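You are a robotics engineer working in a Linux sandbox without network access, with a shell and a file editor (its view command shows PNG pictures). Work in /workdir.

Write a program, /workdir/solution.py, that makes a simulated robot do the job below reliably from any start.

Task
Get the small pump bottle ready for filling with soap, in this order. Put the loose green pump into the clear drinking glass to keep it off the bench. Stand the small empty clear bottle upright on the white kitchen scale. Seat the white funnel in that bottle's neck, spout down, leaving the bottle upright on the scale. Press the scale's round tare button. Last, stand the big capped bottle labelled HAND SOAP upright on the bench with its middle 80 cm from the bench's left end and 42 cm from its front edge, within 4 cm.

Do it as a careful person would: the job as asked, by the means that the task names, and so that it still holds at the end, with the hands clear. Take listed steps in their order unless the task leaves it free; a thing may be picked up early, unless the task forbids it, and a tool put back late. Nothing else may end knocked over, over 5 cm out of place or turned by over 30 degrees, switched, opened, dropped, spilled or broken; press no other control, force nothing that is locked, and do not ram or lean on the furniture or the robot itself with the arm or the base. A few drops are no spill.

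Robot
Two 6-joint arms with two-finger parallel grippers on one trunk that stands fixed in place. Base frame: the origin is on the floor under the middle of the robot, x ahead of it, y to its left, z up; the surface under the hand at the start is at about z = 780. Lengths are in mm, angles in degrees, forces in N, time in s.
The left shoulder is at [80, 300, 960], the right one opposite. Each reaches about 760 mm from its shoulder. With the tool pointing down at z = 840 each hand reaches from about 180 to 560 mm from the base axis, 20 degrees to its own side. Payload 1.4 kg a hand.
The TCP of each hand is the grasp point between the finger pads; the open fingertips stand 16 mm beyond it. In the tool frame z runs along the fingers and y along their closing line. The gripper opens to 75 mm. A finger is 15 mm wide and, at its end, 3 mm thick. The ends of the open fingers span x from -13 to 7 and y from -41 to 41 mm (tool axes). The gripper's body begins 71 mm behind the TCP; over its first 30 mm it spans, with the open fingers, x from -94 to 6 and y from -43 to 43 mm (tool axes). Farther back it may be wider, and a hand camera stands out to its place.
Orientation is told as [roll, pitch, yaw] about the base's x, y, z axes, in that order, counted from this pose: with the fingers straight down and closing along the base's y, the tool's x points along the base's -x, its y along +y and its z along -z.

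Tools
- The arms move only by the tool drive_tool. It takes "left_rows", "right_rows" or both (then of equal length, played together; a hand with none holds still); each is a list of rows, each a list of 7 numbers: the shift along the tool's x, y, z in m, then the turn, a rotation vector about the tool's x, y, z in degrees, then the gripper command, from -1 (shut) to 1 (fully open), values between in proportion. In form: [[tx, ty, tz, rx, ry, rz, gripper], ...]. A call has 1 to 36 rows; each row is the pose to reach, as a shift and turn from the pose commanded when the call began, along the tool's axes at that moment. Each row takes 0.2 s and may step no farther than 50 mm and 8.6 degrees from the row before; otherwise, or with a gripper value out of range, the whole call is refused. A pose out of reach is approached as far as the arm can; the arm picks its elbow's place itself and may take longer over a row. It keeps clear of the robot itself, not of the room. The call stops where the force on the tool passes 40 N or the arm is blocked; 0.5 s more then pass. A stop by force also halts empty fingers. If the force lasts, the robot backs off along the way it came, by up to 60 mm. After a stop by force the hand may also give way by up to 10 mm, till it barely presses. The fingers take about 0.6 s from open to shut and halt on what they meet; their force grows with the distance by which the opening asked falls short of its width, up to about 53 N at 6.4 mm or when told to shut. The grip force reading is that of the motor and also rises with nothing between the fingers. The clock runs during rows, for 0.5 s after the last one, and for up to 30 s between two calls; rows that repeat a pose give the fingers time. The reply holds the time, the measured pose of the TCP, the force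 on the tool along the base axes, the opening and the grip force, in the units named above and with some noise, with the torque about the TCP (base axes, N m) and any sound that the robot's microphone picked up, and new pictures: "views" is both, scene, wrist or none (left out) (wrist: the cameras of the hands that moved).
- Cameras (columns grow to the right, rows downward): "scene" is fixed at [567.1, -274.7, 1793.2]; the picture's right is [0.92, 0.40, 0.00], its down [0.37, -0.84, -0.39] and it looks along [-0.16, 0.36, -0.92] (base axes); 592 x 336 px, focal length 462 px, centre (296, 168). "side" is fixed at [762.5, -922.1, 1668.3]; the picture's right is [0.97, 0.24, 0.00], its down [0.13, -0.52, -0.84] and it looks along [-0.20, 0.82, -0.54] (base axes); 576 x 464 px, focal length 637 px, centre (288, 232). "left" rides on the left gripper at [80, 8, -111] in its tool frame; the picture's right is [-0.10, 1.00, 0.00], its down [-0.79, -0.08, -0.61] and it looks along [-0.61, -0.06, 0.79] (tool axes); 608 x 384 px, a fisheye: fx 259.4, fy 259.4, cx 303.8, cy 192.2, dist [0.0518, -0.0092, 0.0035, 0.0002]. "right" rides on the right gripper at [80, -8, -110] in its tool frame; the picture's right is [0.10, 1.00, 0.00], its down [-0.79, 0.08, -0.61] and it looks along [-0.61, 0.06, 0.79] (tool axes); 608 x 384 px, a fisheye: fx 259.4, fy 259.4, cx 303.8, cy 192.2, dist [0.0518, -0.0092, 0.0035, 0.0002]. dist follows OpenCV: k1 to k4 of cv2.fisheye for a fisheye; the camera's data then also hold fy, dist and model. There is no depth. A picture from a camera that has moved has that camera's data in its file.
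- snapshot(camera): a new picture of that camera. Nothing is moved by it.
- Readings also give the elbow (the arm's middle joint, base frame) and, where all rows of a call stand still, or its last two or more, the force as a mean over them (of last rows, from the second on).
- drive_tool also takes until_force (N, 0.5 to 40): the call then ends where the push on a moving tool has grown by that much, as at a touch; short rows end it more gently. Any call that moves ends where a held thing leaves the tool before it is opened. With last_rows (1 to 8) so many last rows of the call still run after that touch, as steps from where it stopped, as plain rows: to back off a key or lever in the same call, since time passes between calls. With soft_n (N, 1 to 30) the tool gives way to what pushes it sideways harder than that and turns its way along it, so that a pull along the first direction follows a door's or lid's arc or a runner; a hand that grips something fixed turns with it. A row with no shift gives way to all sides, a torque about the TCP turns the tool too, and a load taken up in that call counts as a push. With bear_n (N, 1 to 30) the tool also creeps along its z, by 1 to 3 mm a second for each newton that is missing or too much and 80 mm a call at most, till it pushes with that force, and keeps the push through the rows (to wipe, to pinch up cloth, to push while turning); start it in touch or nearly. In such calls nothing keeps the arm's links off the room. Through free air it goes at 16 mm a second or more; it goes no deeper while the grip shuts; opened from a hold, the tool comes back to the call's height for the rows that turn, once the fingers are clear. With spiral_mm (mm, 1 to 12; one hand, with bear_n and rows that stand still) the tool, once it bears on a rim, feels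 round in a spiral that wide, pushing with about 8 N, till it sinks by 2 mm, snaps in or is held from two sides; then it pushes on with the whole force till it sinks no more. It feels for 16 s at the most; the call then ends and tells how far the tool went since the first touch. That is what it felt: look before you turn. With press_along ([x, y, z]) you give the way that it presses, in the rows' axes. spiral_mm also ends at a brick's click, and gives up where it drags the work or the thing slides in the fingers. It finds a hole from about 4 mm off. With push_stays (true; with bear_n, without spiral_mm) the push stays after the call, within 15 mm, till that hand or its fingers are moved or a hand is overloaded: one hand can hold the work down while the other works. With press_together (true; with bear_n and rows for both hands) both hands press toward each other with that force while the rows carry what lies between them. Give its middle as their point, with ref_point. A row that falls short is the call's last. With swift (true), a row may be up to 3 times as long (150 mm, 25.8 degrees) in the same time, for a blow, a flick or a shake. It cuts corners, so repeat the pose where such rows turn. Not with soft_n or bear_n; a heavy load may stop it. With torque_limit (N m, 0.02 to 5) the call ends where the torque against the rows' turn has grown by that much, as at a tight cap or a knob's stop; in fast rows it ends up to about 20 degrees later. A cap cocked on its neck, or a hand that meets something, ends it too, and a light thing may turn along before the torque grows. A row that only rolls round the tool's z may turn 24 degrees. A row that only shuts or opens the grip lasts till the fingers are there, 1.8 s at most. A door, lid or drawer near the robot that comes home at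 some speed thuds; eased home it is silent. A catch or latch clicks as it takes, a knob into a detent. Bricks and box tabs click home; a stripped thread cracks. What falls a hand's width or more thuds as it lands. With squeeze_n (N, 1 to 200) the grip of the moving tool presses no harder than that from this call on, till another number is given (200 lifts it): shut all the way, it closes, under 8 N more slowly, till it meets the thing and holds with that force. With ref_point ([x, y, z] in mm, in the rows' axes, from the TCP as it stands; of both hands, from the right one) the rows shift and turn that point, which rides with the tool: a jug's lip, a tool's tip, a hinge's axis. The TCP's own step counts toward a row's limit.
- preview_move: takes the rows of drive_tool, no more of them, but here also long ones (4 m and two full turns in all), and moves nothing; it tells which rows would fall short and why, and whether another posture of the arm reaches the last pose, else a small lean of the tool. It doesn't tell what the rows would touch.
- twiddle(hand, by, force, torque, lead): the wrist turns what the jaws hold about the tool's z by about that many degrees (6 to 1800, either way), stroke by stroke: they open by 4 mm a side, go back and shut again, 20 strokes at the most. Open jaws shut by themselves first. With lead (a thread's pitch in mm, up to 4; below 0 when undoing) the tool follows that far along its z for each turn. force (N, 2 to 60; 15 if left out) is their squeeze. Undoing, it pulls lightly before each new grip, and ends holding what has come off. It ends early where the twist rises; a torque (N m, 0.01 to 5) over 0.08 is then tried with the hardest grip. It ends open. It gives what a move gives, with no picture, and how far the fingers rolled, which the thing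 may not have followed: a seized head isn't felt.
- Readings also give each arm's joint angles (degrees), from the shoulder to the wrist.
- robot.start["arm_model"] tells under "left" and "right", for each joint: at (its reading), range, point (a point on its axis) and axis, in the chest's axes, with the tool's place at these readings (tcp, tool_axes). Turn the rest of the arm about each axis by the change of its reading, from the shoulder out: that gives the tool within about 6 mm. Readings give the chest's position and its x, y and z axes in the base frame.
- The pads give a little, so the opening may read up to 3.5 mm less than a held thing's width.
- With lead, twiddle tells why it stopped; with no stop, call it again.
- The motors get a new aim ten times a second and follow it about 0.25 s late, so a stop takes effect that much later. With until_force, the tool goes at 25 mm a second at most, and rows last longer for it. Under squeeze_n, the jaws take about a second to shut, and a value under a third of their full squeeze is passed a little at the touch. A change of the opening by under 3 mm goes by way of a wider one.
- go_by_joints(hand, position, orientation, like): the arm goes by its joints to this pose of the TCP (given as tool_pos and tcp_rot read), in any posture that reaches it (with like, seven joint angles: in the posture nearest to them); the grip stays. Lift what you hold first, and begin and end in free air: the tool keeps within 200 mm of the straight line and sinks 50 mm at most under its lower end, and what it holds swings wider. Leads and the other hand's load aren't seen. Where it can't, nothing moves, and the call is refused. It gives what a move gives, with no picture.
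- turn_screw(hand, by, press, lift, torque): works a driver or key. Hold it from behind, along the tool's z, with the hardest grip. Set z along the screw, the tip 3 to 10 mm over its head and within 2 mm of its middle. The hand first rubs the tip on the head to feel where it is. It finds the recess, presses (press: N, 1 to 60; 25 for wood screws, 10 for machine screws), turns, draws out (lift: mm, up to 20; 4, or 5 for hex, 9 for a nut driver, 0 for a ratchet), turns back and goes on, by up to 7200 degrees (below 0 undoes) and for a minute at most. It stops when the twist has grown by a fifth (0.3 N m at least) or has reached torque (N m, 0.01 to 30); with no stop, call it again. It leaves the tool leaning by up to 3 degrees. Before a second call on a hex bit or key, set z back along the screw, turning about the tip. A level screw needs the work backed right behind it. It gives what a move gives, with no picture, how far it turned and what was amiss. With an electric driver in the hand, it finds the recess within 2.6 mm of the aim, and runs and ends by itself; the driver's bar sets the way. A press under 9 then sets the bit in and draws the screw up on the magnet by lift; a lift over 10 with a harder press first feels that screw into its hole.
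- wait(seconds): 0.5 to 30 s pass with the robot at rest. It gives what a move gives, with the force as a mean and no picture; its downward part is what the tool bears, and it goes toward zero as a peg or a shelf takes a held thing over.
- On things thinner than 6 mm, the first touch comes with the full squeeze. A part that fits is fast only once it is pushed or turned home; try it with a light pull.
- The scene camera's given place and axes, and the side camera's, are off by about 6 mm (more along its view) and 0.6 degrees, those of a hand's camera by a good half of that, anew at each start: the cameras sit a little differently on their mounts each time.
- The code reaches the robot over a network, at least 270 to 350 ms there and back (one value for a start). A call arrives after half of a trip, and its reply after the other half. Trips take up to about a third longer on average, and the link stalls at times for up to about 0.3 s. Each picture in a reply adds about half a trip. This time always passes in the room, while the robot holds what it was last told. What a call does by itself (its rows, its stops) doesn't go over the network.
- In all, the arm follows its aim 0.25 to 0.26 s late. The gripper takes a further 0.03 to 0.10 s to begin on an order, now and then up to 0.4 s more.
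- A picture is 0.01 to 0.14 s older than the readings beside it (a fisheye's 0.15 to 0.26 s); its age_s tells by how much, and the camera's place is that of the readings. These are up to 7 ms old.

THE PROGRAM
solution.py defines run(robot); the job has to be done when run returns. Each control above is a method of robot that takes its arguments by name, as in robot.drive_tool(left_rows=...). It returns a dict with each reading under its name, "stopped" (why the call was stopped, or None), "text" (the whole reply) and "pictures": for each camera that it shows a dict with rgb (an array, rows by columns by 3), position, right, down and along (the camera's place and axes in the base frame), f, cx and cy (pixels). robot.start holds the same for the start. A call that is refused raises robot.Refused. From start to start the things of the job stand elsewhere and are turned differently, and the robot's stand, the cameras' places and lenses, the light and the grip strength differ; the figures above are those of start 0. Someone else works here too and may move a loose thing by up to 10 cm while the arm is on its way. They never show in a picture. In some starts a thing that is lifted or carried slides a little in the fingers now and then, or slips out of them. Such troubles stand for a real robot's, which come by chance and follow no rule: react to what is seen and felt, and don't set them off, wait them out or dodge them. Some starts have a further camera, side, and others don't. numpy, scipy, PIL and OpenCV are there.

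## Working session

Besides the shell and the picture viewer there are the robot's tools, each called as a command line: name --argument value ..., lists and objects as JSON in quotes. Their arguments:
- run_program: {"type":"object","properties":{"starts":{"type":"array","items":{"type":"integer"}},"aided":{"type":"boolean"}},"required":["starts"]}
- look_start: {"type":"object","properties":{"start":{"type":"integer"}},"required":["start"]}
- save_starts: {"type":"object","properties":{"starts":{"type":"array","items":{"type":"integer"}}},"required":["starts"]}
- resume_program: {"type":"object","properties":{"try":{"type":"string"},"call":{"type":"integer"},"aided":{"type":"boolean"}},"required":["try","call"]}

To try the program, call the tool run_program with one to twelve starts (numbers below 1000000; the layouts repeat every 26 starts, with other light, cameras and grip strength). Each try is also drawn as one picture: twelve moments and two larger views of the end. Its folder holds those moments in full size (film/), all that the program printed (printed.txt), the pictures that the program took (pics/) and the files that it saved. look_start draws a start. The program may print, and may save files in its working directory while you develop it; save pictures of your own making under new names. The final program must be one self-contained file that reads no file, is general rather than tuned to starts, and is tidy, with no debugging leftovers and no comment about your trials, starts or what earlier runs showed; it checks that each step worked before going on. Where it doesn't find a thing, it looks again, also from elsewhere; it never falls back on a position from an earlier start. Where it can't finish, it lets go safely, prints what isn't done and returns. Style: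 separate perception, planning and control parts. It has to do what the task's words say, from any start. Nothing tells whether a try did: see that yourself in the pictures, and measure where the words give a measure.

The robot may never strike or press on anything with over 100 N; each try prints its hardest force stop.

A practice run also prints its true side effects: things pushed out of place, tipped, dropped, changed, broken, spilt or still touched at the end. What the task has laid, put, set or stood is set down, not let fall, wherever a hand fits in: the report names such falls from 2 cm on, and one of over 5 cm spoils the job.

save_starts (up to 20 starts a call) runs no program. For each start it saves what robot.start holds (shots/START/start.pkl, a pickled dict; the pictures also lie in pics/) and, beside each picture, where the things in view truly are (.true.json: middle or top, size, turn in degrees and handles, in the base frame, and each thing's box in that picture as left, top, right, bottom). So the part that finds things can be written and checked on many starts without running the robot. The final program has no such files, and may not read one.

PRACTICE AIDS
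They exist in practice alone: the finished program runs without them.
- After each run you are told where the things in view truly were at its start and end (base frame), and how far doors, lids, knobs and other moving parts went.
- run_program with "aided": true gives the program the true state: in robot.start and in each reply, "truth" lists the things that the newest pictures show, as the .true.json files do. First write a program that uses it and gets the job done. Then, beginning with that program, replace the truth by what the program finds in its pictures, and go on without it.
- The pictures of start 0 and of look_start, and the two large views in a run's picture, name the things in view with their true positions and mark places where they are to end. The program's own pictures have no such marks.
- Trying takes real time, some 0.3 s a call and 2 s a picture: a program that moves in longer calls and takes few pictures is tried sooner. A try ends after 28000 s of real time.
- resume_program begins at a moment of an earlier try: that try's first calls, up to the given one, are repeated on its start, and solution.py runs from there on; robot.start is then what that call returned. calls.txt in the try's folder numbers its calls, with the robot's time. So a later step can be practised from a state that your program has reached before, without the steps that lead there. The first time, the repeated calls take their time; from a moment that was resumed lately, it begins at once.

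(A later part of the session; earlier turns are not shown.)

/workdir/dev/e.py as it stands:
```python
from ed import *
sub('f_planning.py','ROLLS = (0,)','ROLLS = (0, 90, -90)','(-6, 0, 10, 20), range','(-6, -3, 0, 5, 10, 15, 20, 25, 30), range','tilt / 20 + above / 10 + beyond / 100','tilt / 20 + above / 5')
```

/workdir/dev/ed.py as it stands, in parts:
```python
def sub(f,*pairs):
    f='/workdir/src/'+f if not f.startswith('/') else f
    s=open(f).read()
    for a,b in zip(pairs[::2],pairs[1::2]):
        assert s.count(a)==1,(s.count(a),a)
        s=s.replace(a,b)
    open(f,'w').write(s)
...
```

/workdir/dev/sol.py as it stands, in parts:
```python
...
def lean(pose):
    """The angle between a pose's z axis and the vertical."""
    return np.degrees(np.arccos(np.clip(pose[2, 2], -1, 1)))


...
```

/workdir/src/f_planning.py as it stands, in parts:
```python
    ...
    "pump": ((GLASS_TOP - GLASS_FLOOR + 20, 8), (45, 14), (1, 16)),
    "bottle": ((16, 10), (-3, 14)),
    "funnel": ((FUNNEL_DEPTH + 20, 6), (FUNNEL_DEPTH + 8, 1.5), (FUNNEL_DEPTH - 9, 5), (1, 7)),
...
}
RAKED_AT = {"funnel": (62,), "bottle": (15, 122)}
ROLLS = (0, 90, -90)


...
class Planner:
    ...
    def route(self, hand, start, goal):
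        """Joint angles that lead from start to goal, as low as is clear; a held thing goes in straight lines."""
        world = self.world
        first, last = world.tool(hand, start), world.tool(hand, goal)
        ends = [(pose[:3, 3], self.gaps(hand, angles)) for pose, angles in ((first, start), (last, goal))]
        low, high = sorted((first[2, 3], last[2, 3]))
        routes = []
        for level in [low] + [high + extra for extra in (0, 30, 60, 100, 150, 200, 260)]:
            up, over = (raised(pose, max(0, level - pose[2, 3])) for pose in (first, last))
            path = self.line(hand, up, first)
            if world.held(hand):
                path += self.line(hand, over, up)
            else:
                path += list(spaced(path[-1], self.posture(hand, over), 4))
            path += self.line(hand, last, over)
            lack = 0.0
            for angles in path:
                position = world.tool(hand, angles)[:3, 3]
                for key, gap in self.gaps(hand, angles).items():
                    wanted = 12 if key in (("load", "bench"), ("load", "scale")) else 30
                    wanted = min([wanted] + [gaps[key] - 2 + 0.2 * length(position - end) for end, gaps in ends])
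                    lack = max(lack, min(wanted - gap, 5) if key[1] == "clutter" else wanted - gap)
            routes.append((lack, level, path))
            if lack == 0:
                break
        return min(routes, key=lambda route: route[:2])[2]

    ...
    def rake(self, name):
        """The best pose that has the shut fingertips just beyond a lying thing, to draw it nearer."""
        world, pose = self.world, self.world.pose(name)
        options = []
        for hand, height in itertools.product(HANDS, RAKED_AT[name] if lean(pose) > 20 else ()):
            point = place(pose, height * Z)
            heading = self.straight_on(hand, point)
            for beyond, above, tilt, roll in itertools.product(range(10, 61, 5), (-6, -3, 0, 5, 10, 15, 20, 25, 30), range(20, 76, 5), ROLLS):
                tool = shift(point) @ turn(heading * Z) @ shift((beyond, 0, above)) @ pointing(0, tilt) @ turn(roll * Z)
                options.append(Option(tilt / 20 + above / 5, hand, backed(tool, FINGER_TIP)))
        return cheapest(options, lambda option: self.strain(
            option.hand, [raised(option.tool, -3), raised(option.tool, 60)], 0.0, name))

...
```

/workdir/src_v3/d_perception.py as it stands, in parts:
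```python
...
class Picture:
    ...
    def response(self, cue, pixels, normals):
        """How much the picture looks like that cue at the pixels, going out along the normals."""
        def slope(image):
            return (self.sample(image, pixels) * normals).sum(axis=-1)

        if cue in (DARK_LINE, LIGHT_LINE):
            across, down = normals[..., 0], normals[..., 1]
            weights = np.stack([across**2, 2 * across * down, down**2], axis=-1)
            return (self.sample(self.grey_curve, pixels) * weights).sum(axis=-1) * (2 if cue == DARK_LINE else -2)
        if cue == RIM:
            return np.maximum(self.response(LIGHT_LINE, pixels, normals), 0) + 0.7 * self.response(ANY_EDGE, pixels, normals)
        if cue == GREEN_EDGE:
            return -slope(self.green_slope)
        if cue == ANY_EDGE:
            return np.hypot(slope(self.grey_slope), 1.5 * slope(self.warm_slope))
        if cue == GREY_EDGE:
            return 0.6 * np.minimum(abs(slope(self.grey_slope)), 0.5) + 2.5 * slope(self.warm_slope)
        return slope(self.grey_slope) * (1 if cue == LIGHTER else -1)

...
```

```bash
cd /workdir; cat src/a_geometry.py src/b_robot.py src/c_shapes.py; cat dev/rp.py; cat dev/t49.py
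```

```text
"""Gets the small pump bottle ready for filling with soap.

The parts, in order: geometry, the robot's build, the things' shapes, perception, planning,
control and the job. Lengths are in mm and angles in degrees; poses are 4 x 4 matrices.
"""
import contextlib
import copy
import itertools
from dataclasses import dataclass, field

import cv2
import numpy as np
from scipy import ndimage
from scipy.spatial import cKDTree
from scipy.spatial.transform import Rotation

# ======================================================================================
# Geometry
# ======================================================================================

X, Y, Z = np.eye(3)
BENCH_HEIGHT = 780.0


def turn(vector):
    """The pose that turns by a rotation vector."""
    pose = np.eye(4)
    pose[:3, :3] = cv2.Rodrigues(np.radians(vector))[0]
    return pose


def shift(vector):
    pose = np.eye(4)
    pose[:3, 3] = vector
    return pose


def nudge(six):
    """The pose of a shift (first three numbers) and a rotation vector (last three)."""
    pose = turn(six[3:])
    pose[:3, 3] = six[:3]
    return pose


def as_six(pose):
    """The inverse of nudge."""
    return np.r_[pose[:3, 3], Rotation.from_matrix(pose[:3, :3]).as_rotvec(degrees=True)]


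def inverse(pose):
    result = np.eye(4)
    result[:3, :3] = pose[:3, :3].T
    result[:3, 3] = -pose[:3, 3] @ pose[:3, :3]
    return result


def place(pose, points):
    return np.asarray(points) @ pose[:3, :3].T + pose[:3, 3]


def length(vectors):
    return np.linalg.norm(vectors, axis=-1)


def unit(vectors):
    return vectors / (length(vectors)[..., None] + 1e-12)


def wrapped(angle, period=360.0):
    return (angle + period / 2) % period - period / 2


def bearing(vector):
    return np.degrees(np.arctan2(vector[1], vector[0]))


def lean(pose):
    """The angle between a pose's z axis and the vertical."""
    return np.degrees(np.arccos(np.clip(pose[2, 2], -1, 1)))


def raised(pose, height):
    return shift(height * Z) @ pose


def backed(tool, distance):
    return tool @ shift(-distance * Z)


def straight(first, last, step=12.0):
    """Poses along a straight line that turn evenly from the first to the last."""
    change = as_six(inverse(first) @ last)
    count = int(max(length(change[:3]), 3 * length(change[3:])) / step) + 1
    return [first @ nudge(change * share) for share in np.linspace(0, 1, count + 1)[1:]]


def pointing(heading, tilt):
    """The tool's turn with its fingers tilted from straight down toward a heading."""
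    return turn(heading * Z) @ turn((180 - tilt) * Y)


def circle(count):
    angles = np.linspace(0, 2 * np.pi, count, endpoint=False)
    return np.c_[np.cos(angles), np.sin(angles), np.zeros(count)]


def spaced(first, last, step):
    """Evenly spaced values or points from first to last, no more than step apart."""
    span = np.linalg.norm(np.subtract(last, first))
    return np.linspace(first, last, int(np.ceil(span / step)) + 1)


def lattice(xs, ys, zs):
    return np.stack(np.meshgrid(xs, ys, zs, indexing="ij"), axis=-1).reshape(-1, 3)


def box_surface(low, high, step):
    points = lattice(*(spaced(a, b, step) for a, b in zip(low, high)))
    return points[((points == low) | (points == high)).any(axis=1)]
# ======================================================================================
# The robot's build
# ======================================================================================

HANDS = ("left", "right")
OTHER = {"left": "right", "right": "left"}
FULL_OPENING = 75.0
FINGER_TIP = 16.0


class Chain:
    """One arm's kinematics. The angles are swing, shoulder, elbow, wrist pitch, yaw and roll."""

    AXES = np.array([Z, Y, Y, Y, X, Z])
    SHOULDER, UPPER_ARM, FOREARM, WRIST = 20.0, 264.0, 252.2, 74.0
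    TOOL = np.array([44.0, 0.0, 166.5])
    LOW = np.array([-140.0, -80.0, 14.0, -74.0, -88.0, -118.0])
    HIGH = np.array([140.0, 118.0, 161.0, 101.7, 88.0, 118.0])

    def __init__(self, start, hand):
        x, y, _ = start["arm_model"][hand]["point"][0]
        self.base = np.add(start["chest position"], (x, y, 0.0))
        self.steps = [self.base, self.SHOULDER * X, self.UPPER_ARM * Z, self.FOREARM * Z,
                      self.WRIST * Z, 0 * Z]

    def links(self, angles):
        """The poses of the six links and, last, of the tool."""
        poses = [np.eye(4)]
        for step, axis, angle in zip(self.steps, self.AXES, angles):
            joint = turn(angle * axis)
            joint[:3, 3] = step
            poses.append(poses[-1] @ joint)
        return poses[1:] + [poses[-1] @ shift(self.TOOL)]

    def tool(self, angles):
        return self.links(angles)[-1]

    def solve(self, pose):
        """The elbow-up angles for a tool pose; beyond reach the elbow comes out straight."""
        wrist = place(pose, -self.TOOL) - self.base
        swing = bearing(wrist)
        axes = turn(-swing * Z) @ pose
        pitch = np.arctan2(axes[0, 2], axes[2, 2]) % (2 * np.pi)
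        yaw = -np.arcsin(np.clip(axes[1, 2], -1, 1))
        roll = np.arctan2(axes[1, 0], axes[1, 1])
        out = length(wrist[:2]) - self.SHOULDER - self.WRIST * np.sin(pitch)
        up = wrist[2] - self.WRIST * np.cos(pitch)
        upper, fore = self.UPPER_ARM, self.FOREARM
        elbow = np.arccos(np.clip((out**2 + up**2 - upper**2 - fore**2) / (2 * upper * fore), -1, 1))
        shoulder = np.arctan2(out, up) - np.arctan2(fore * np.sin(elbow), upper + fore * np.cos(elbow))
        return np.r_[swing, np.degrees([shoulder, elbow, pitch - shoulder - elbow, yaw, roll])]

    def levers(self, angles, point=(0, 0, 0)):
        """How far a point of the tool goes for each degree of each joint: one column a joint."""
        links = self.links(angles)
        return np.radians([np.cross(link[:3, :3] @ axis, place(links[-1], point) - link[:3, 3])
                           for link, axis in zip(links, self.AXES)]).T

    @staticmethod
    def burdens(angles):
        """How heavily the arm's own weight bears on each joint, in arbitrary units."""
        moments = np.sin(np.radians(np.cumsum(angles[1:4]))) * (2.0, 1.0, 0.5)
        return np.r_[0, np.cumsum(moments[::-1])[::-1], 0, 0]

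    def slack(self, angles):
        """How far the tightest joint is from its end."""
        return np.minimum(angles - self.LOW, self.HIGH - angles).min()


def finger_surface():
    """Points on the +y finger of a shut gripper."""
    heights, backs, widths = np.array([(-71, -94, 24), (-55, -94, 24), (-48, -76, 23), (-38, -50, 19),
                                       (-15, -33, 9.5), (4, -19, 5.5), (16, -9, 3)]).T
    return np.vstack([lattice(spaced(np.interp(z, heights, backs), 7, 12),
                              (0, np.interp(z, heights, widths)), [z])
                      for z in np.union1d(heights, np.arange(-32, 16, 7))])


FINGER = finger_surface()
TOOL_LINK = 6
LINK_PIECES = [
    (1, box_surface((-35, -40, -35), (35, 40, 299), 30)),
    (2, box_surface((-85, -45, -30), (32, 45, 80), 30)),
    (2, box_surface((-70, -34, 80), (0, 34, 190), 25)),
    (2, box_surface((-45, -36, 190), (32, 36, 284), 25)),
    (3, box_surface((-92, -36, -25), (32, 36, 106), 22)),
    (TOOL_LINK, np.vstack([31 * circle(12) + (-44, 0, z) for z in range(-160, -99, 20)])),
    (TOOL_LINK, box_surface((-94, -45, -101), (6, 45, -72), 15)),
]
CAMERA_PLACE = np.array([80.0, 0.0, -111.0])
CAMERA_PIECES = [
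    (TOOL_LINK, box_surface((-15, -12, -135), (70, 12, -115), 20)),
    (TOOL_LINK, box_surface((70, -27, -141), (108, 27, -103), 19)),
]


def hand_pieces(hand, opening):
    """The fingers and the rack that shows between them, as point sets in the tool's frame."""
    finger = FINGER + opening / 2 * Y
    rack = box_surface((-5, -45, -72), (6, 32 - opening / 2, -63), 20)
    return [finger, finger * (1, -1, 1), rack * (1, 1 if hand == "right" else -1, 1)]
# ======================================================================================
# The things' shapes, and the outlines by which they show in a picture
# ======================================================================================

DARKER, LIGHTER, DARK_LINE, LIGHT_LINE, ANY_EDGE, GREY_EDGE, GREEN_EDGE, RIM = range(8)


@dataclass
class Outline:
    """Points on a thing, the ways along and out of its outline there, and how each one looks."""
    points: np.ndarray
    along: np.ndarray
    outward: np.ndarray
    cues: np.ndarray

    @staticmethod
    def level(points, outward, cue):
        outward = np.broadcast_to(outward, np.shape(points))
        return Outline(np.asarray(points), np.cross(Z, outward), outward, np.full(len(points), cue))

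    @staticmethod
    def ring(radius, centre, cue):
        return Outline.level(radius * circle(96) + centre, circle(96), cue)

    @staticmethod
    def line(first, last, outward, cue, step=2.0):
        points = spaced(first, last, step)[1:-1]
        along, outward = (np.tile(way, (len(points), 1)) for way in (unit(points[1] - points[0]), outward))
        return Outline(points, along, outward, np.full(len(points), cue))

    @staticmethod
    def rectangle(half, corner, centre, cue, step):
        inner = np.r_[np.subtract(half, corner), 0]
        parts = [Outline.line(centre + way * (inner + corner) - np.cross(Z, way) * inner,
                              centre + way * (inner + corner) + np.cross(Z, way) * inner, way, cue, step)
                 for way in (X, Y, -X, -Y)]
        if corner:
            ways = place(turn(7.5 * Z), circle(24))
            parts.append(Outline.level(centre + np.sign(ways) * inner + corner * ways, ways, cue))
        return Outline.joined(parts)

    @staticmethod
    def joined(parts):
        return Outline(*(np.concatenate(column) for column in zip(*(vars(part).values() for part in parts))))

    def only(self, which):
        return Outline(*(column[which] for column in vars(self).values()))

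    def outline(self, eye):
        """A mark looks the same from anywhere."""
        return self


class Lathe:
    """A round solid from (height, radius) rows; a third column is the radius along y of an oval."""

    def __init__(self, profile, cue=None, opaque=False, pose=np.eye(4), outlined_below=np.inf):
        profile = np.array(profile, float)
        self.heights, self.radii = profile[:, 0], profile[:, 1:].max(axis=1)
        self.cue, self.opaque, self.pose, self.outlined_below = cue, opaque, pose, outlined_below
        corners = np.vstack([self.heights[0] * Z, profile[:, [1, -1, 0]], self.heights[-1] * Z])
        rings = np.vstack([spaced(a, b, 2.5)[:-1] for a, b in itertools.pairwise(corners)] + [corners[-1]])
        mesh = place(pose, rings[:, None] * (circle(60) + Z))
        following = np.roll(mesh, -1, axis=1)
        self.normals = unit(np.cross(following[1:] - mesh[:-1], mesh[1:] - following[:-1]))
        self.ring_edges = (mesh[1:-1] + following[1:-1]) / 2
        self.side_edges = (following[:-1] + following[1:]) / 2
        self.surface = mesh[::3, ::4].reshape(-1, 3)

    def outline(self, eye):
        """The mesh edges between a face turned toward the eye and one turned away from it."""
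        parts = []
        for points, first, second in ((self.ring_edges, self.normals[:-1], self.normals[1:]),
                                      (self.side_edges, self.normals, np.roll(self.normals, -1, axis=1))):
            sight = eye - points
            a, b = (first * sight).sum(axis=-1), (second * sight).sum(axis=-1)
            edge = (a * b < 0) & (points[..., 2] < self.outlined_below)
            outward = unit(first[edge] * abs(b[edge, None]) + second[edge] * abs(a[edge, None]))
            parts.append(Outline(points[edge], unit(np.cross(outward, sight[edge])), outward,
                                 np.full(edge.sum(), self.cue)))
        return Outline.joined(parts)

    def distance(self, points):
        """How far points are from the solid; below zero inside it."""
        points = place(inverse(self.pose), points)
        height = points[..., 2]
        out = length(points[..., :2]) - np.interp(height, self.heights, self.radii)
        over = np.maximum(self.heights[0] - height, height - self.heights[-1])
        return np.where((out > 0) & (over > 0), np.hypot(out, over), np.maximum(out, over))


class Block:
    """A box-shaped solid."""
    cue, opaque = None, False

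    def __init__(self, low, high):
        self.low, self.high = np.array(low, float), np.array(high, float)
        self.surface = lattice(*zip(low, high))

    def distance(self, points):
        out = np.maximum(self.low - points, points - self.high)
        return length(np.maximum(out, 0)) + np.minimum(out.max(axis=-1), 0)


class Rim:
    """The edge of an opaque thing's opening."""

    def __init__(self, radius, height):
        self.ring, self.centre = Outline.ring(radius, height * Z, RIM), height * Z

    def outline(self, eye):
        """From below only the near arc shows; from barely above, the far one outshines it."""
        elevation = unit(eye - self.centre)[2]
        near = ((eye - self.ring.points) * self.ring.outward).sum(axis=1) > 0
        return self.ring if elevation > 0.06 else self.ring.only(near == (elevation < 0))


@dataclass
class Shape:
    solids: list
    marks: list = field(default_factory=list)

    def outline(self, eye):
        parts = self.marks + [solid for solid in self.solids if solid.cue is not None]
        return Outline.joined([part.outline(eye) for part in parts])

    def distance(self, points):
        return np.min([solid.distance(points) for solid in self.solids], axis=0)

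    def surface(self):
        return np.vstack([solid.surface for solid in self.solids])

    def foot(self):
        return self.surface()[:, 2].min() * Z

    def middle(self):
        heights = self.surface()[:, 2]
        return (heights.min() + heights.max()) / 2 * Z

    def resting(self, attitude):
        """The pose, turned so, that has the middle over the origin and the lowest point level with it."""
        pose = attitude @ shift(-self.middle())
        return raised(pose, -place(pose, self.surface())[:, 2].min())

    def hides(self, points, eye):
        """Which of the points lie behind an opaque part, seen from the eye."""
        hidden = np.zeros(len(points), bool)
        ways = unit(eye - points)
        for solid in self.solids:
            if solid.opaque:
                centre = solid.surface.mean(axis=0)
                reach = length(solid.surface - centre).max()
                steps = ((centre - points) * ways).sum(axis=1)[:, None] + np.linspace(-reach, reach, 25)
                samples = points[:, None] + ways[:, None] * np.maximum(steps, 0)[..., None]
                hidden |= (solid.distance(samples) < -1.5).any(axis=1)
        return hidden


SCALE_TOP = 18.0
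PAN = np.array([18.0, 0.0, SCALE_TOP])
DISPLAY = np.array([-86.0, 0.0, SCALE_TOP])
BUTTON = np.array([-86.0, -55.0, 21.0])
GLASS_FLOOR, GLASS_TOP = 15.0, 92.0
BOTTLE_TOP, FUNNEL_TOP, SOAP_TOP = 128.0, 72.0, 177.0
PUMP_TIP = -118.5

SHAPES = {
    "front": Shape([], [Outline.line(500 * Y, -500 * Y, -X, ANY_EDGE, 15)]),
    "end": Shape([], [Outline.line(0 * X, 400 * X, Y, ANY_EDGE, 10)]),
    "scale": Shape([Block((-110, -85, 0), (110, 85, SCALE_TOP))],
                   [Outline.rectangle((110, 85), 20, SCALE_TOP * Z, DARKER, 6),
                    Outline.rectangle((12, 30), 0, DISPLAY, LIGHTER, 4),
                    Outline.ring(9, BUTTON - Z, LIGHTER)]),
    "glass": Shape([Lathe([(0, 36), (GLASS_TOP, 39.5)])], [Outline.ring(38.5, 91 * Z, DARK_LINE)]),
    "bottle": Shape([Lathe([(0, 21, 16), (4, 24.5, 19.5), (92, 24.3, 19.2), (100, 20.5, 17), (108, 14, 13.5),
                            (114, 12, 12), (BOTTLE_TOP, 11.6, 11.6)], GREY_EDGE)]),
    "funnel": Shape([Lathe([(0, 5.3), (30, 6.4), (60, 30.5), (FUNNEL_TOP, 32.4)], ANY_EDGE, opaque=True,
                           outlined_below=70)],
                    [Rim(31.6, FUNNEL_TOP)]),
    "soap": Shape([Lathe([(161, 16.3), (SOAP_TOP, 16.3)], ANY_EDGE, opaque=True),
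                   Lathe([(0, 29), (5, 33), (122, 33), (135, 26.5), (152, 15), (161, 15)], GREY_EDGE, opaque=True)]),
    "pump": Shape([Lathe([(-8, 13.8), (4.5, 14), (6.5, 11.5)], GREEN_EDGE, opaque=True),
                   Lathe([(24, 5.8), (31, 6.8), (34, 9), (36.5, 9), (38.5, 6)], GREEN_EDGE, opaque=True),
                   Lathe([(4, 4), (29.5, 3.2)], GREEN_EDGE, opaque=True, pose=shift(37.5 * Z) @ turn(101 * Y)),
                   Lathe([(PUMP_TIP, 2), (-36, 2), (-25, 5), (24, 5)])]),
}


def gripper_shape(hand):
    """The open gripper's edges that a hand's own camera sees against the room."""
    marks = [Outline.line(*np.array(ends) * (1, 1 if hand == "right" else -1, 1), Z, LIGHTER)
             for ends in ([(6, -22, -63), (6, -7, -63)], [(6, 0, -73), (6, 17, -73)])]
    for side in (1, -1):
        inner = (np.array([(-9, 0.65, 16), (-19, 0.6, 4), (-45, -0.1, -42)]) + FULL_OPENING / 2 * Y) * (1, side, 1)
        outer = (np.array([(6, 3.9, 8), (6, 8.4, -13.5), (6, 22.9, -48)]) + FULL_OPENING / 2 * Y) * (1, side, 1)
        marks += [Outline.line(a, b, -side * Y, LIGHTER) for a, b in itertools.pairwise(inner)]
        marks += [Outline.line(a, b, side * Y, LIGHTER) for a, b in itertools.pairwise(outer)]
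    return Shape([], marks)


def disc(radius, *heights):
    return np.vstack([circle(count) * radius * share + height * Z
                      for height in heights for count, share in ((3, 0.45), (8, 1))])


@dataclass
class Patch:
    """Points on or around a thing that should show a tint, and how much that counts."""
    tint: str
    points: np.ndarray
    weight: float = 1.0


@dataclass
class Look:
    """One way in which a thing rests: its tints, its pose, and the turns and steps to seek it in."""
    patches: list
    rest: np.ndarray = field(default_factory=lambda: np.eye(4))
    turns: tuple = (0,)
    grid: float = 4.0


def lying(name, tilt, patches, spin=0):
    return Look(patches, SHAPES[name].resting(turn(tilt * X) @ turn(spin * Z)), range(0, 360, 10))


FRONT_LOOK = Look([Patch("wood", lattice((15, 35), spaced(-400, 400, 40), [0])),
                   Patch("not wood", lattice((-15, -35), spaced(-400, 400, 40), [0]))], turns=range(-70, 71))
END_LOOK = Look([Patch("wood", lattice(spaced(20, 200, 30), (-15, -40, -80), [0])),
                 Patch("not wood", lattice(spaced(20, 200, 30), (15, 40, 80, 160), [0]))])
PUMP_PATCHES = [Patch("green", [(0, 0, 0)]), Patch("green", lattice((-8, 8), [0], (-4, 2))),
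                Patch("green", [(0, 0, 30), (10, 0, 35), (20, 0, 33)]),
                Patch("not green", [(0, 0, -17), (-22, 0, 0), (-18, 0, 25), (0, 0, 48), (22, 0, 0), (18, 0, 18)])]
BOTTLE_BODY = disc(12, 20, 60, 100)
BOTTLE_PATCHES = [Patch("busy", BOTTLE_BODY), Patch("changed", BOTTLE_BODY, 0.8),
                  Patch("grey", BOTTLE_BODY, 0.6), Patch("not white", BOTTLE_BODY, 0.6)]

# The things in the order in which they are sought, each with its usual look first.
LOOKS = {
    "scale": [Look([Patch("white", disc(72, SCALE_TOP)), Patch("white", lattice((-92, 92), (-72, 72), [SCALE_TOP])),
                    Patch("not white", Outline.rectangle((122, 97), 0, SCALE_TOP * Z, DARKER, 40).points, 0.8)],
                   turns=range(0, 360, 4), grid=6)],
    "soap": [Look([Patch("greenish", disc(25, 105)), Patch("white", disc(9, SOAP_TOP), 0.7)]),
             lying("soap", 90, [Patch("greenish", disc(22, 15, 60, 110)), Patch("grey", disc(9, 169), 0.7)])],
    "pump": [lying("pump", 87, PUMP_PATCHES, spin) for spin in (196, -16)],
    "funnel": [Look([Patch("busy", 31 * circle(12) + FUNNEL_TOP * Z), Patch("grey", disc(22, FUNNEL_TOP), 0.75),
                     Patch("not white", 38 * circle(12) + FUNNEL_TOP * Z, 0.75)]),
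               lying("funnel", 67, [Patch("changed", np.vstack([disc(18, 58), disc(2, 10, 30)]), 0.85),
                                    Patch("grey", disc(18, 58), 0.75)])],
    "glass": [Look([Patch("busy", 38 * circle(12) + GLASS_TOP * Z), Patch("not grey", disc(24, GLASS_TOP), 0.5)])],
    "bottle": [Look(BOTTLE_PATCHES + [Patch("not busy", 48 * circle(16) + 55 * Z, 0.7)], turns=range(0, 180, 45)),
               lying("bottle", 90, BOTTLE_PATCHES)],
}
from show import *
np.set_printoptions(suppress=True,precision=1,linewidth=200)
class Stop(BaseException): pass
class Fake:
    class Refused(Exception): pass
    def __init__(s,log,last): s.log=log;s.i=0;s.last=last;s.start=log[0][2]
    def __getattr__(s,n):
        if n.startswith('__'): raise AttributeError(n)
        def f(**k):
            s.i+=1
            if s.i>s.last: raise Stop()
            assert s.log[s.i][0]==n,(s.i,n,s.log[s.i][0])
            return s.log[s.i][2]
        return f
def replay(run,last):
    log,_,_=loadrun(run);job=Job(Fake(log,last))
    try: job.run()
    except Stop: pass
    return job
from rp import *
w=pickle.load(open('w23.pkl','rb'));pl=Planner(w)
for h in (12,66):
    RAKED_AT['funnel']=(h,)
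    t=time.time();p=pl.rake('funnel');print(p.cost,p.hand,180-lean(p.tool),w.angles_for(p.hand,p.tool),place(p.tool,16*Z),w.position('funnel',h*Z),time.time()-t)
```

```bash
cd /workdir; sed -n 160,215p src/d_perception.py; cat src/e_finder.py; cat dev/show.py; cat dev/tr
```

```text
        return lattice(*(self.CORNER[axis] + self.STEP * np.arange(self.CELLS[axis]) for axis in (0, 1)), [BENCH_HEIGHT])

    def gap(self, points):
        cells = np.clip(np.rint((points[:, :2] - self.CORNER) / self.STEP).astype(int), 0, np.subtract(self.CELLS, 1))
        return (points[:, 2] - self.heights[tuple(cells.T)]).min()


class World:
    """Where the things, the hands and the cameras truly are.

    The arms' readings and the cameras' stated places are off by millimetres and degrees, so
    their errors are estimated along with the things' poses.
    """

    PLAY = np.array([0.17, 0.15, 0.15, 0.17, 0.17, 0.17])

    def __init__(self, start):
        self.chains = {hand: Chain(start, hand) for hand in HANDS}
        self.belief, self.things, self.angles, self.opening, self.force = Belief(), {}, {}, {}, {}
        self.clutter = Clutter()
        for camera in ("scene", "side"):
            self.belief.fade(camera, 0, [5, 5, 10, 0.5, 0.5, 0.5])
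        for hand in HANDS:
            self.belief.fade(hand, 0, [2, 2, 4.5, 0.35, 0.35, 0.35])
            self.belief.fade((hand, "base"), 0, [14, 6, 5, 0.5, 0.8, 0])
            self.belief.fade((hand, "tool"), 0, [2, 2, 2])
            self.belief.fade((hand, "zero"), 0, [1.5, 2, 2, 2.5, 2.5, 2.5])
            self.belief.fade((hand, "flex"), 0, [0, 0.3, 0.5, 0.5, 0, 0])
            self.belief.fade((hand, "play"), 0, self.PLAY)
        self.read(start)

    def read(self, reply):
        """Takes in the readings of a reply."""
        for hand in HANDS:
            pose = shift(reply[hand + "_tool_pos"])
            pose[:3, :3] = Rotation.from_euler("xyz", reply[hand + "_tcp_rot"], degrees=True).as_matrix()
            angles = self.chains[hand].solve(pose @ pointing(0, 0))
            moved = abs(angles - self.angles.get(hand, angles))
            keep = np.exp(-length(moved) / 80 - 0.3 * np.clip(moved - 0.15, 0, 1))
            self.belief.fade((hand, "play"), keep, self.PLAY * np.sqrt(1 - keep**2))
            self.angles[hand], self.opening[hand] = angles, reply[hand + "_width"]
            self.force[hand] = np.array(reply[hand + "_wrist_force"])

    def joint_errors(self, hand, angles):
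        return self.belief[hand, "zero"] + self.belief[hand, "play"] + self.belief[hand, "flex"] * Chain.burdens(angles)

    def base_error(self, hand):
        base = self.chains[hand].base
        return shift(base) @ nudge(self.belief[hand, "base"]) @ shift(-base)

    def links(self, hand, angles=None):
        """The true poses of an arm's links when its joints read so, or as they read now."""
        angles = self.angles[hand] if angles is None else angles
        links = self.base_error(hand) @ np.array(self.chains[hand].links(angles + self.joint_errors(hand, angles)))
        links[TOOL_LINK] = links[TOOL_LINK] @ shift(self.belief[hand, "tool"])
        return links
def ramp(values, low, high):
    return np.clip((values - low) / (high - low), 0, 1).astype(np.float32)


class Finder:
    """Searches one picture for things whose place is not known."""

    FARTHEST = 950.0

    def __init__(self, world, picture, earlier=None):
        self.world, self.picture = world, copy.copy(picture)
        self.picture.open = picture.open.copy()
        camera = world.camera(picture)
        self.eye, self.back = camera[:3, 3], inverse(camera)
        busy = cv2.GaussianBlur(length(picture.grey_curve), (0, 0), 1.2)
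        light, warmth, green = (cv2.GaussianBlur(image, (0, 0), 1.0)
                                for image in (np.log(picture.grey + 12), picture.warmth, picture.greenness))
        bench = self.pixels(lattice(spaced(350, 750, 12), spaced(-350, 350, 12), [BENCH_HEIGHT]))
        bench = bench[picture.shows(bench)]
        usual = [np.median(picture.sample(image, bench) if len(bench) > 50 else image)
                 for image in (light, warmth, green, busy)]
        light, warmth, green, busy = light - usual[0], warmth - usual[1], green - usual[2], busy - usual[3]
        grey = ramp(-warmth, 0.01, 0.045) * ramp(-green, -0.15, -0.1) * ramp(light, -1.3, -0.9)
        self.tints = {"grey": grey, "white": grey * ramp(light, -0.1, 0.3), "greenish": ramp(green, 0.08, 0.18),
                      "green": ramp(green, 0.25, 0.55), "busy": ramp(busy, 0.004, 0.03),
                      "wood": ramp(warmth, -0.075, -0.04) * ramp(-warmth, -0.3, -0.2) * ramp(light, -1.3, -0.9)}
        self.tints["changed"] = np.ones_like(grey)
        if earlier:
            ratio = cv2.GaussianBlur(np.log((picture.rgb + 12) / (earlier.rgb + 12)), (0, 0), 0.8)
            change = cv2.GaussianBlur(length(ratio - np.median(ratio, axis=(0, 1))), (0, 0), 1.5)
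            self.tints["changed"] = ramp(change - 1.5 * np.median(change), 0.01, 0.07)
        self.tints.update({"not " + name: 1 - tint for name, tint in self.tints.items()})

    def pixels(self, points):
        return self.picture.project(place(self.back, points))

    def rate(self, name, look, rest, spots):
        """How much the picture looks like the thing resting so at each of the spots."""
        picture, scores = self.picture, np.ones(len(spots))
        for patch in look.patches:
            alive = scores > 0
            pixels = self.pixels(spots[alive, None] + place(rest, patch.points))
            values = picture.sample(self.tints[patch.tint], pixels, cv2.INTER_LINEAR)
            scores[alive] *= 1 - patch.weight * (1 - np.where(picture.shows(pixels), values, 0.4).mean(axis=1))
            scores[scores < 0.17] = 0
        alive = np.flatnonzero(scores)
        tiles = (spots[alive] // (0.15 * (self.eye[2] - BENCH_HEIGHT))) @ (1000, 1, 0)
        for tile in np.unique(tiles):
            group = alive[tiles == tile]
            pose = shift(spots[group].mean(axis=0)) @ rest
            eye = place(inverse(pose), self.eye)
            outline = SHAPES[name].outline(eye)
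            pixels, normals = picture.trace(outline, self.back @ pose)
            keep = np.unique(pixels // max(2, np.ptp(pixels, axis=0).max() / 25), axis=0, return_index=True)[1]
            keep = keep[~SHAPES[name].hides(outline.points[keep], eye)]
            pixels = self.pixels(place(rest, outline.points[keep])[:, None] + spots[group])
            edges = soft(picture.responses(outline.cues[keep], pixels, normals[keep, None]), 0.05)
            scores[group] = np.sqrt(scores[group]) * np.where(picture.shows(pixels), edges, 0.25).mean(axis=0)
        return scores

    def spots(self, look, near, within):
        """A grid over the bench around a place, as far as the look's first tint shows close by."""
        steps = spaced(-1.5 * within, 1.5 * within, look.grid)
        spots = self.world.grounded(near + lattice(steps, steps, [0]))
        spots = spots[(self.world.depth(spots) > 20) & (length(spots[:, :2]) < self.FARTHEST)]
        patch, shown = look.patches[0], np.zeros(len(spots), bool)
        for angle in look.turns[::1 + len(look.turns) * len(patch.points) // 100]:
            pixels = self.pixels(spots[:, None] + place(turn(angle * Z) @ look.rest, patch.points))
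            values = self.picture.sample(self.tints[patch.tint], pixels, cv2.INTER_LINEAR)
            shown |= (values * self.picture.shows(pixels)).mean(axis=1) > 0.25
        return spots[shown]

    def find(self, name, looks, near, within):
        """The likeliest poses of a thing with their scores, best first; a score halves at that distance."""
        found = [(score / (1 + (length(pose[:2, 3] - near[:2]) / within) ** 2), pose)
                 for look in looks for score, pose in self.best(name, look, self.spots(look, near, within), look.turns)]
        return sorted(found, key=lambda result: -result[0])

    def find_front(self):
        return self.best("front", FRONT_LOOK, spaced(0, 450, 4)[:, None] * X + BENCH_HEIGHT * Z, FRONT_LOOK.turns)

    def find_end(self):
        """Where the front edge meets the bench's left end."""
        front = self.world.pose("front")
        return self.best("end", END_LOOK, place(front, spaced(200, 1400, 2)[:, None] * Y), [bearing(front[:3, 0])])

    def best(self, name, look, spots, turns):
        scores = np.array([self.rate(name, look, turn(angle * Z) @ look.rest, spots) for angle in turns])
        found = []
        while len(found) < 6 and scores.any():
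            which, spot = np.unravel_index(scores.argmax(), scores.shape)
            found.append(self.refine(name, look, turns[which], spots[spot]))
            scores[:, length(spots - spots[spot]) < 25] = 0
        return sorted(found, key=lambda result: -result[0])

    def refine(self, name, look, angle, spot):
        steps = np.linspace(-look.grid, look.grid, 7)
        spots = spot + lattice(steps, steps, [0])
        results = []
        for extra in np.linspace(-0.5, 0.5, 5) * (look.turns[1] - look.turns[0]) if len(look.turns) > 1 else [0]:
            rest = turn((angle + extra) * Z) @ look.rest
            scores = self.rate(name, look, rest, spots)
            results.append((scores.max(), shift(spots[scores.argmax()]) @ rest))
        return max(results, key=lambda result: result[0])

    def map_clutter(self):
        """Marks the columns on the bench that show no wood from their foot up, and nothing ruled out."""
        clutter = self.world.clutter
        spots, heights = clutter.spots(), np.arange(0, 200, 20)
        pixels = self.pixels(spots[:, None] + heights[:, None] * Z)
        filled = self.picture.shows(pixels) & (self.picture.sample(self.tints["wood"], pixels, cv2.INTER_LINEAR) < 0.5)
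        filled[self.world.depth(spots) < 20] = False
        tops = ndimage.grey_opening(20.0 * filled.cumprod(axis=1).sum(axis=1).reshape(clutter.CELLS), 3)
        clutter.heights = ndimage.grey_dilation(np.where(tops > 0, BENCH_HEIGHT + tops, 0), 5)

    def rule_out(self, names):
        """Keeps known things from being taken for others."""
        for name in names:
            for solid in SHAPES[name].solids:
                self.picture.cover(place(self.back @ self.world.pose(name), solid.surface), 1)
from dbg import *
import sys
def loadrun(run): return pickle.load(open(glob.glob(f'/workdir/runs/*{run}')[0]+'/log.pkl','rb'))
def draw(log,look,name=None,size=int(os.environ.get("SZ",360))):
    i,c,cam,P,sup,op,tools=look;pic=Picture(c,next(l[2]['pictures'][c] for l in log[i::-1] if c in l[2]['pictures']))
    if name: im=crop(pic,cam,P[name],SHAPES[name],size,1.5)
    else:
        im=pic.rgb.astype(np.uint8);pic.open=np.unpackbits(op)[:pic.open.size].reshape(pic.open.shape)
        for n,p in P.items():
            if n not in SHAPES: continue
            rel=inverse(cam)@p;px,_=pic.trace(SHAPES[n].outline(inverse(rel)[:3,3]),rel);px=px[pic.shows(px)];px=px[np.unique(px//5,axis=0,return_index=True)[1]].round().astype(int);im[px[:,1],px[:,0]]=(255,0,255)
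        if c in HANDS: im=im[::-1,::-1].copy()
    cv2.putText(im,str(i),(4,16),0,.55,(255,255,0),1);return im
if __name__=='__main__':
    ims=[];name=None
    for a in sys.argv[1:]:
        if '_' in a: log,looks,_=loadrun(a)
        elif a.isdigit(): ims.append(draw(log,min(looks[::-1],key=lambda l:abs(l[0]-int(a))),name))
        else: name=None if a=='all' else a
    save('a.png',mosaic(ims,min(len(ims),5 if max(i.shape[1] for i in ims)<400 else 3)))
#!/bin/bash
# tr run first last
awk -v a=$2 -v b=$3 '$1>=a && $1<=b' /workdir/runs/*$1/trace.txt | sed -e 's/  */ /g' -e 's/\.0\([],]\)/\1/g' -e 's/np.float64//' | cut -c1-${4:-170}
```

```bash
cd /workdir/dev; cp -r ../src ../src_v4; cat > e1.py <<'EOF'
from ed import *
sub('d_perception.py',
'''            return -slope(self.green_slope)
''','''            return 0.35 * np.maximum(slope(self.grey_slope), 0) - slope(self.green_slope)
''')
sub('f_planning.py',
'''RAKED_AT = {"funnel": (62,), "bottle": (15, 122)}
ROLLS = (0, 90, -90)
''','''
# Where along its axis the fingers get behind a lying thing to draw it nearer.
RAKED_AT = {"funnel": (12,), "bottle": (15, 122)}
''',
'''RAKED_AT[name] if lean(pose) > 20 else ()''','''RAKED_AT.get(name, ()) if lean(pose) > 20 else ()''',
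'''            for beyond, above, tilt, roll in itertools.product(range(10, 61, 5), (-6, -3, 0, 5, 10, 15, 20, 25, 30), range(20, 76, 5), ROLLS):
''','''            for beyond, above, tilt, roll in itertools.product(range(10, 61, 5), (-6, -3, 0, 5, 10, 15, 20, 25, 30),
                                                               range(20, 76, 5), (0, 90, -90)):
''',
'''"bottle": ((16, 10), (-3, 14)),''','''"bottle": ((22, 10), (-3, 14)),''',
'''wanted = 12 if key''','''wanted = 18 if key''')
EOF
python e1.py; python build.py hook.py; ./tr 021_start23 55 75
```

```text
 55 look left [ 0.5 0.1 -0.1] sca0.88 soa0.66 fun0.69 bot0.64
 56 move left t 127.3 [499.7 331. 922.1] err [-1.3 -0.1 -2.2] F [ 2.6 -0.6 0.4] w 75.0
 57 look left [-0.1 -0. -0.2] sca0.91 soa0.71 fun0.73 bot0.59
 57 REVIEW
 58 move left t 132.8 [ 85.8 518.8 1041.5] err [-0.2 -1.1 0.1] F [0.4 0.5 0.8] w 75.0
 59 look scene 0 fro0.97 sca0.81 soa0.60 pum0.58 fun0.87 gla0.88 bot0.64 end0.94
 59 look scene 0 fro0.97 sca0.80 soa0.60 pum0.58 fun0.87 gla0.88 bot0.66 end0.94
 59 BRING funnel
 59 plan grasp funnel ('left', 1, 'tilt', 55)
 59 PICK funnel
 60 move left t 140.0 [555.7 12.6 916.3] err [-1.1 -0.9 -1. ] F [-6.8 5.1 0. ] w 75.0
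 61 look left [ 0. 0.8 -0.1] soa0.58 fun0.83
 62 true small funnel [647, -41, 816] -> [705, -110, 799]
 62 move left t 142.9 [588. -4.7 892.1] err [-0.9 0.6 0.5] F [-4.7 2.9 0.4] w 75.0
 63 look left [-0.8 -1. -0.2] soa0.57 fun0.27
 63 SEEK_NEARBY funnel
 63 find funnel left 0.31[ 651. -178.] 0.28[ 689. -114.] 0.27[ 636. -149.] 0.26[ 797. -121.]
 63 try funnel 0.32 [673. -56. 816.] 0 0
 63 try funnel 0.30 [687. -88. 816.] 0 0
 63 try funnel 0.37 [ 689. -114. 816.] 0 0
 63 LOSE funnel
 63 TROUBLE the funnel is not where it was
 63 RECOVER left
 64 move left t 146.8 [ 587.1 -6. 1013.7] err [-0.2 -0.4 1.3] F [-8.7 5.4 -4.5] w 75.0
 64 RECOVER right
 64 REVIEW
 65 move left t 153.2 [ 83.7 518.9 1040.7] err [-2.1 -0.7 -0.7] F [0. 2.2 2. ] w 75.0
 66 look scene 0 fro0.97 sca0.81 soa0.62 pum0.56 gla0.88 bot0.66 end0.94
 66 look scene 0 fro0.97 sca0.81 soa0.62 pum0.59 gla0.88 bot0.65 end0.94
 66 LOCATE funnel
 66 find funnel scene 0.61[ 573. -393.] 0.55[ 595. -436.] 0.55[ 637. -284.] 0.54[668. -93.]
 66 find funnel scene 0.77[ 718. -137.] 0.56[649. -87.] 0.51[742. -60.] 0.47[ 684. -149.]
 66 VIEW
 67 move right t 160.2 [ 554.9 -150.5 967.5] err [0.1 1.5 2. ] F [-7.8 -3.5 -2.6] w 75.0
 68 CHOOSE funnel
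 68 look right [ 1. 2.2 -0.6] sca0.94 soa0.66 bot0.77 end0.87
 68 try funnel 0.77 [ 702. -108. 798.] 67 118
 68 try funnel 0.28 [681. -92. 799.] 67 -8
 68 try funnel 0.53 [705. -86. 794.] 74 -148
 68 try funnel 0.41 [ 693. -104. 800.] 65 -177
 68 look right [-0.2 -0.1 0.1] fun0.77
 68 look scene 0 fro0.97 sca0.81 soa0.62 pum0.59 gla0.87 bot0.65 end0.94 fun0.76
 68 BRING funnel
 68 plan grasp funnel None
 68 TROUBLE no hand can take the funnel where it is
 68 RECOVER left
 68 RECOVER right
 69 move right t 163.7 [ 555.4 -149.5 996. ] err [-0.6 -0.6 -2.8] F [-2.6 -1.1 -2.2] w 75.0
 69 REVIEW
 70 move right t 168.9 [ 77.1 -527.5 1043.8] err [-2.3 -0.6 -0.9] F [ 1.1 -2. 2. ] w 75.0
 71 look scene 0 fro0.97 sca0.80 soa0.60 pum0.58 gla0.89 bot0.66 end0.94 fun0.76
 71 look scene 0 fro0.97 sca0.80 soa0.60 pum0.60 gla0.89 bot0.67 end0.94 fun0.77
 71 BRING funnel
 71 plan grasp funnel None
 71 TROUBLE no hand can take the funnel where it is
 71 RECOVER left
 71 RECOVER right
 71 REVIEW
 72 look scene 0 fro0.97 sca0.80 soa0.62 pum0.61 gla0.90 bot0.68 end0.94 fun0.77
 72 look scene 0 fro0.97 sca0.80 soa0.62 pum0.61 gla0.90 bot0.69 end0.94 fun0.78
 72 BRING funnel
 72 plan grasp funnel None
 72 TROUBLE no hand can take the funnel where it is
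 72 RECOVER left
 72 RECOVER right
 72 REVIEW
 73 look scene 0 fro0.97 sca0.80 soa0.64 pum0.60 gla0.89 bot0.68 end0.94 fun0.77
 73 look scene 0 fro0.97 sca0.80 soa0.64 pum0.63 gla0.89 bot0.67 end0.94 fun0.77
 73 BRING funnel
 73 plan grasp funnel None
 73 TROUBLE no hand can take the funnel where it is
 73 RECOVER left
 73 RECOVER right
 73 REVIEW
 74 look scene 0 fro0.97 sca0.80 soa0.62 pum0.64 gla0.90 bot0.66 end0.94 fun0.78
 74 look scene 0 fro0.97 sca0.80 soa0.62 pum0.64 gla0.90 bot0.66 end0.94 fun0.78
 74 BRING funnel
 74 plan grasp funnel None
 74 TROUBLE no hand can take the funnel where it is
 74 RECOVER left
 74 RECOVER right
 74 REVIEW
 75 look scene 0 fro0.97 sca0.80 soa0.62 pum0.61 gla0.90 bot0.66 end0.94 fun0.79
 75 look scene 0 fro0.97 sca0.80 soa0.62 pum0.59 gla0.90 bot0.66 end0.94 fun0.79
 75 BRING funnel
 75 plan grasp funnel None
 75 TROUBLE no hand can take the funnel where it is
 75 RECOVER left
 75 RECOVER right
 75 REVIEW
```

resume_program --try "021_start23" --call 68 --aided true

```text
start 23: the program ran to its end; ended at 510 s after 117 calls; force stops 0; side effects: none; picture: runs/024_start23/film.png
truly, at the start (base frame, mm): green pump middle [470.0, 65.0, 794.0], turned 0.0 degrees; tumbler middle [321.0, 157.0, 826.0], turned 142.0 degrees; clear bottle middle [597.0, 179.0, 844.0], turned -117.0 degrees; kitchen scale pan top [548.0, 330.0, 798.0], turned -90.0 degrees; small funnel middle [647.0, -41.0, 816.0], turned -50.0 degrees; kitchen scale tare button middle [444.0, 275.0, 799.0], slid to -0.0 (shut 0.0, open 2.0); soap refill bottle middle [765.0, 186.0, 868.0], turned -6.0 degrees; bench top [780.0, 50.0, 780.0], turned -90.0 degrees; kitchen scale middle [530.0, 330.0, 789.0], turned -90.0 degrees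; mug middle [620.0, -290.0, 827.0], turned -115.0 degrees; mug middle [600.0, -440.0, 827.0], turned -75.0 degrees; green pump head middle [465.0, -20.0, 792.0], slid to -0.0 (shut 0.0, open 11.0); refill bottle cap middle [765.0, 186.0, 950.0], turned -6.0 degrees; night light middle [612.0, -616.0, 800.0], turned 110.0 degrees; kettle switch middle [753.0, -537.0, 818.0], turned to 0.0 degrees (shut 0.0, open 14.0); teaspoon middle [810.0, -280.0, 787.0], turned -6.0 degrees
truly, at the end (base frame, mm): green pump middle [319.0, 149.0, 844.0], turned -7.0 degrees; tumbler middle [321.0, 157.0, 826.0], turned 142.0 degrees; clear bottle middle [551.0, 330.0, 862.0], turned -101.0 degrees; kitchen scale pan top [548.0, 330.0, 798.0], turned -90.0 degrees; small funnel middle [551.0, 330.0, 930.0], turned 62.0 degrees; kitchen scale tare button middle [444.0, 275.0, 799.0], slid to -0.0 (shut 0.0, open 2.0); soap refill bottle middle [691.0, 50.0, 868.0], turned -20.0 degrees; bench top [780.0, 50.0, 780.0], turned -90.0 degrees
truly, parts that move: kitchen scale tare button slides from 0 (shut) to 2 (open) mm: -0 at the start, -0 to 2 on the way, -0 at the end; green pump head slides from 0 (shut) to 11 (open) mm: -0 at the start, -0 to -0 on the way, -0 at the end; kettle switch turns from 0 (shut) to 14 (open) degrees: 0 at the start, 0 to 0 on the way, 0 at the end; kettle lid turns from 0 (shut) to 82 (open) degrees: -0 at the start, -0 to -0 on the way, -0 at the end
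Trouble: the funnel is not where it was
186 calls; cpu 113; ['63']
```

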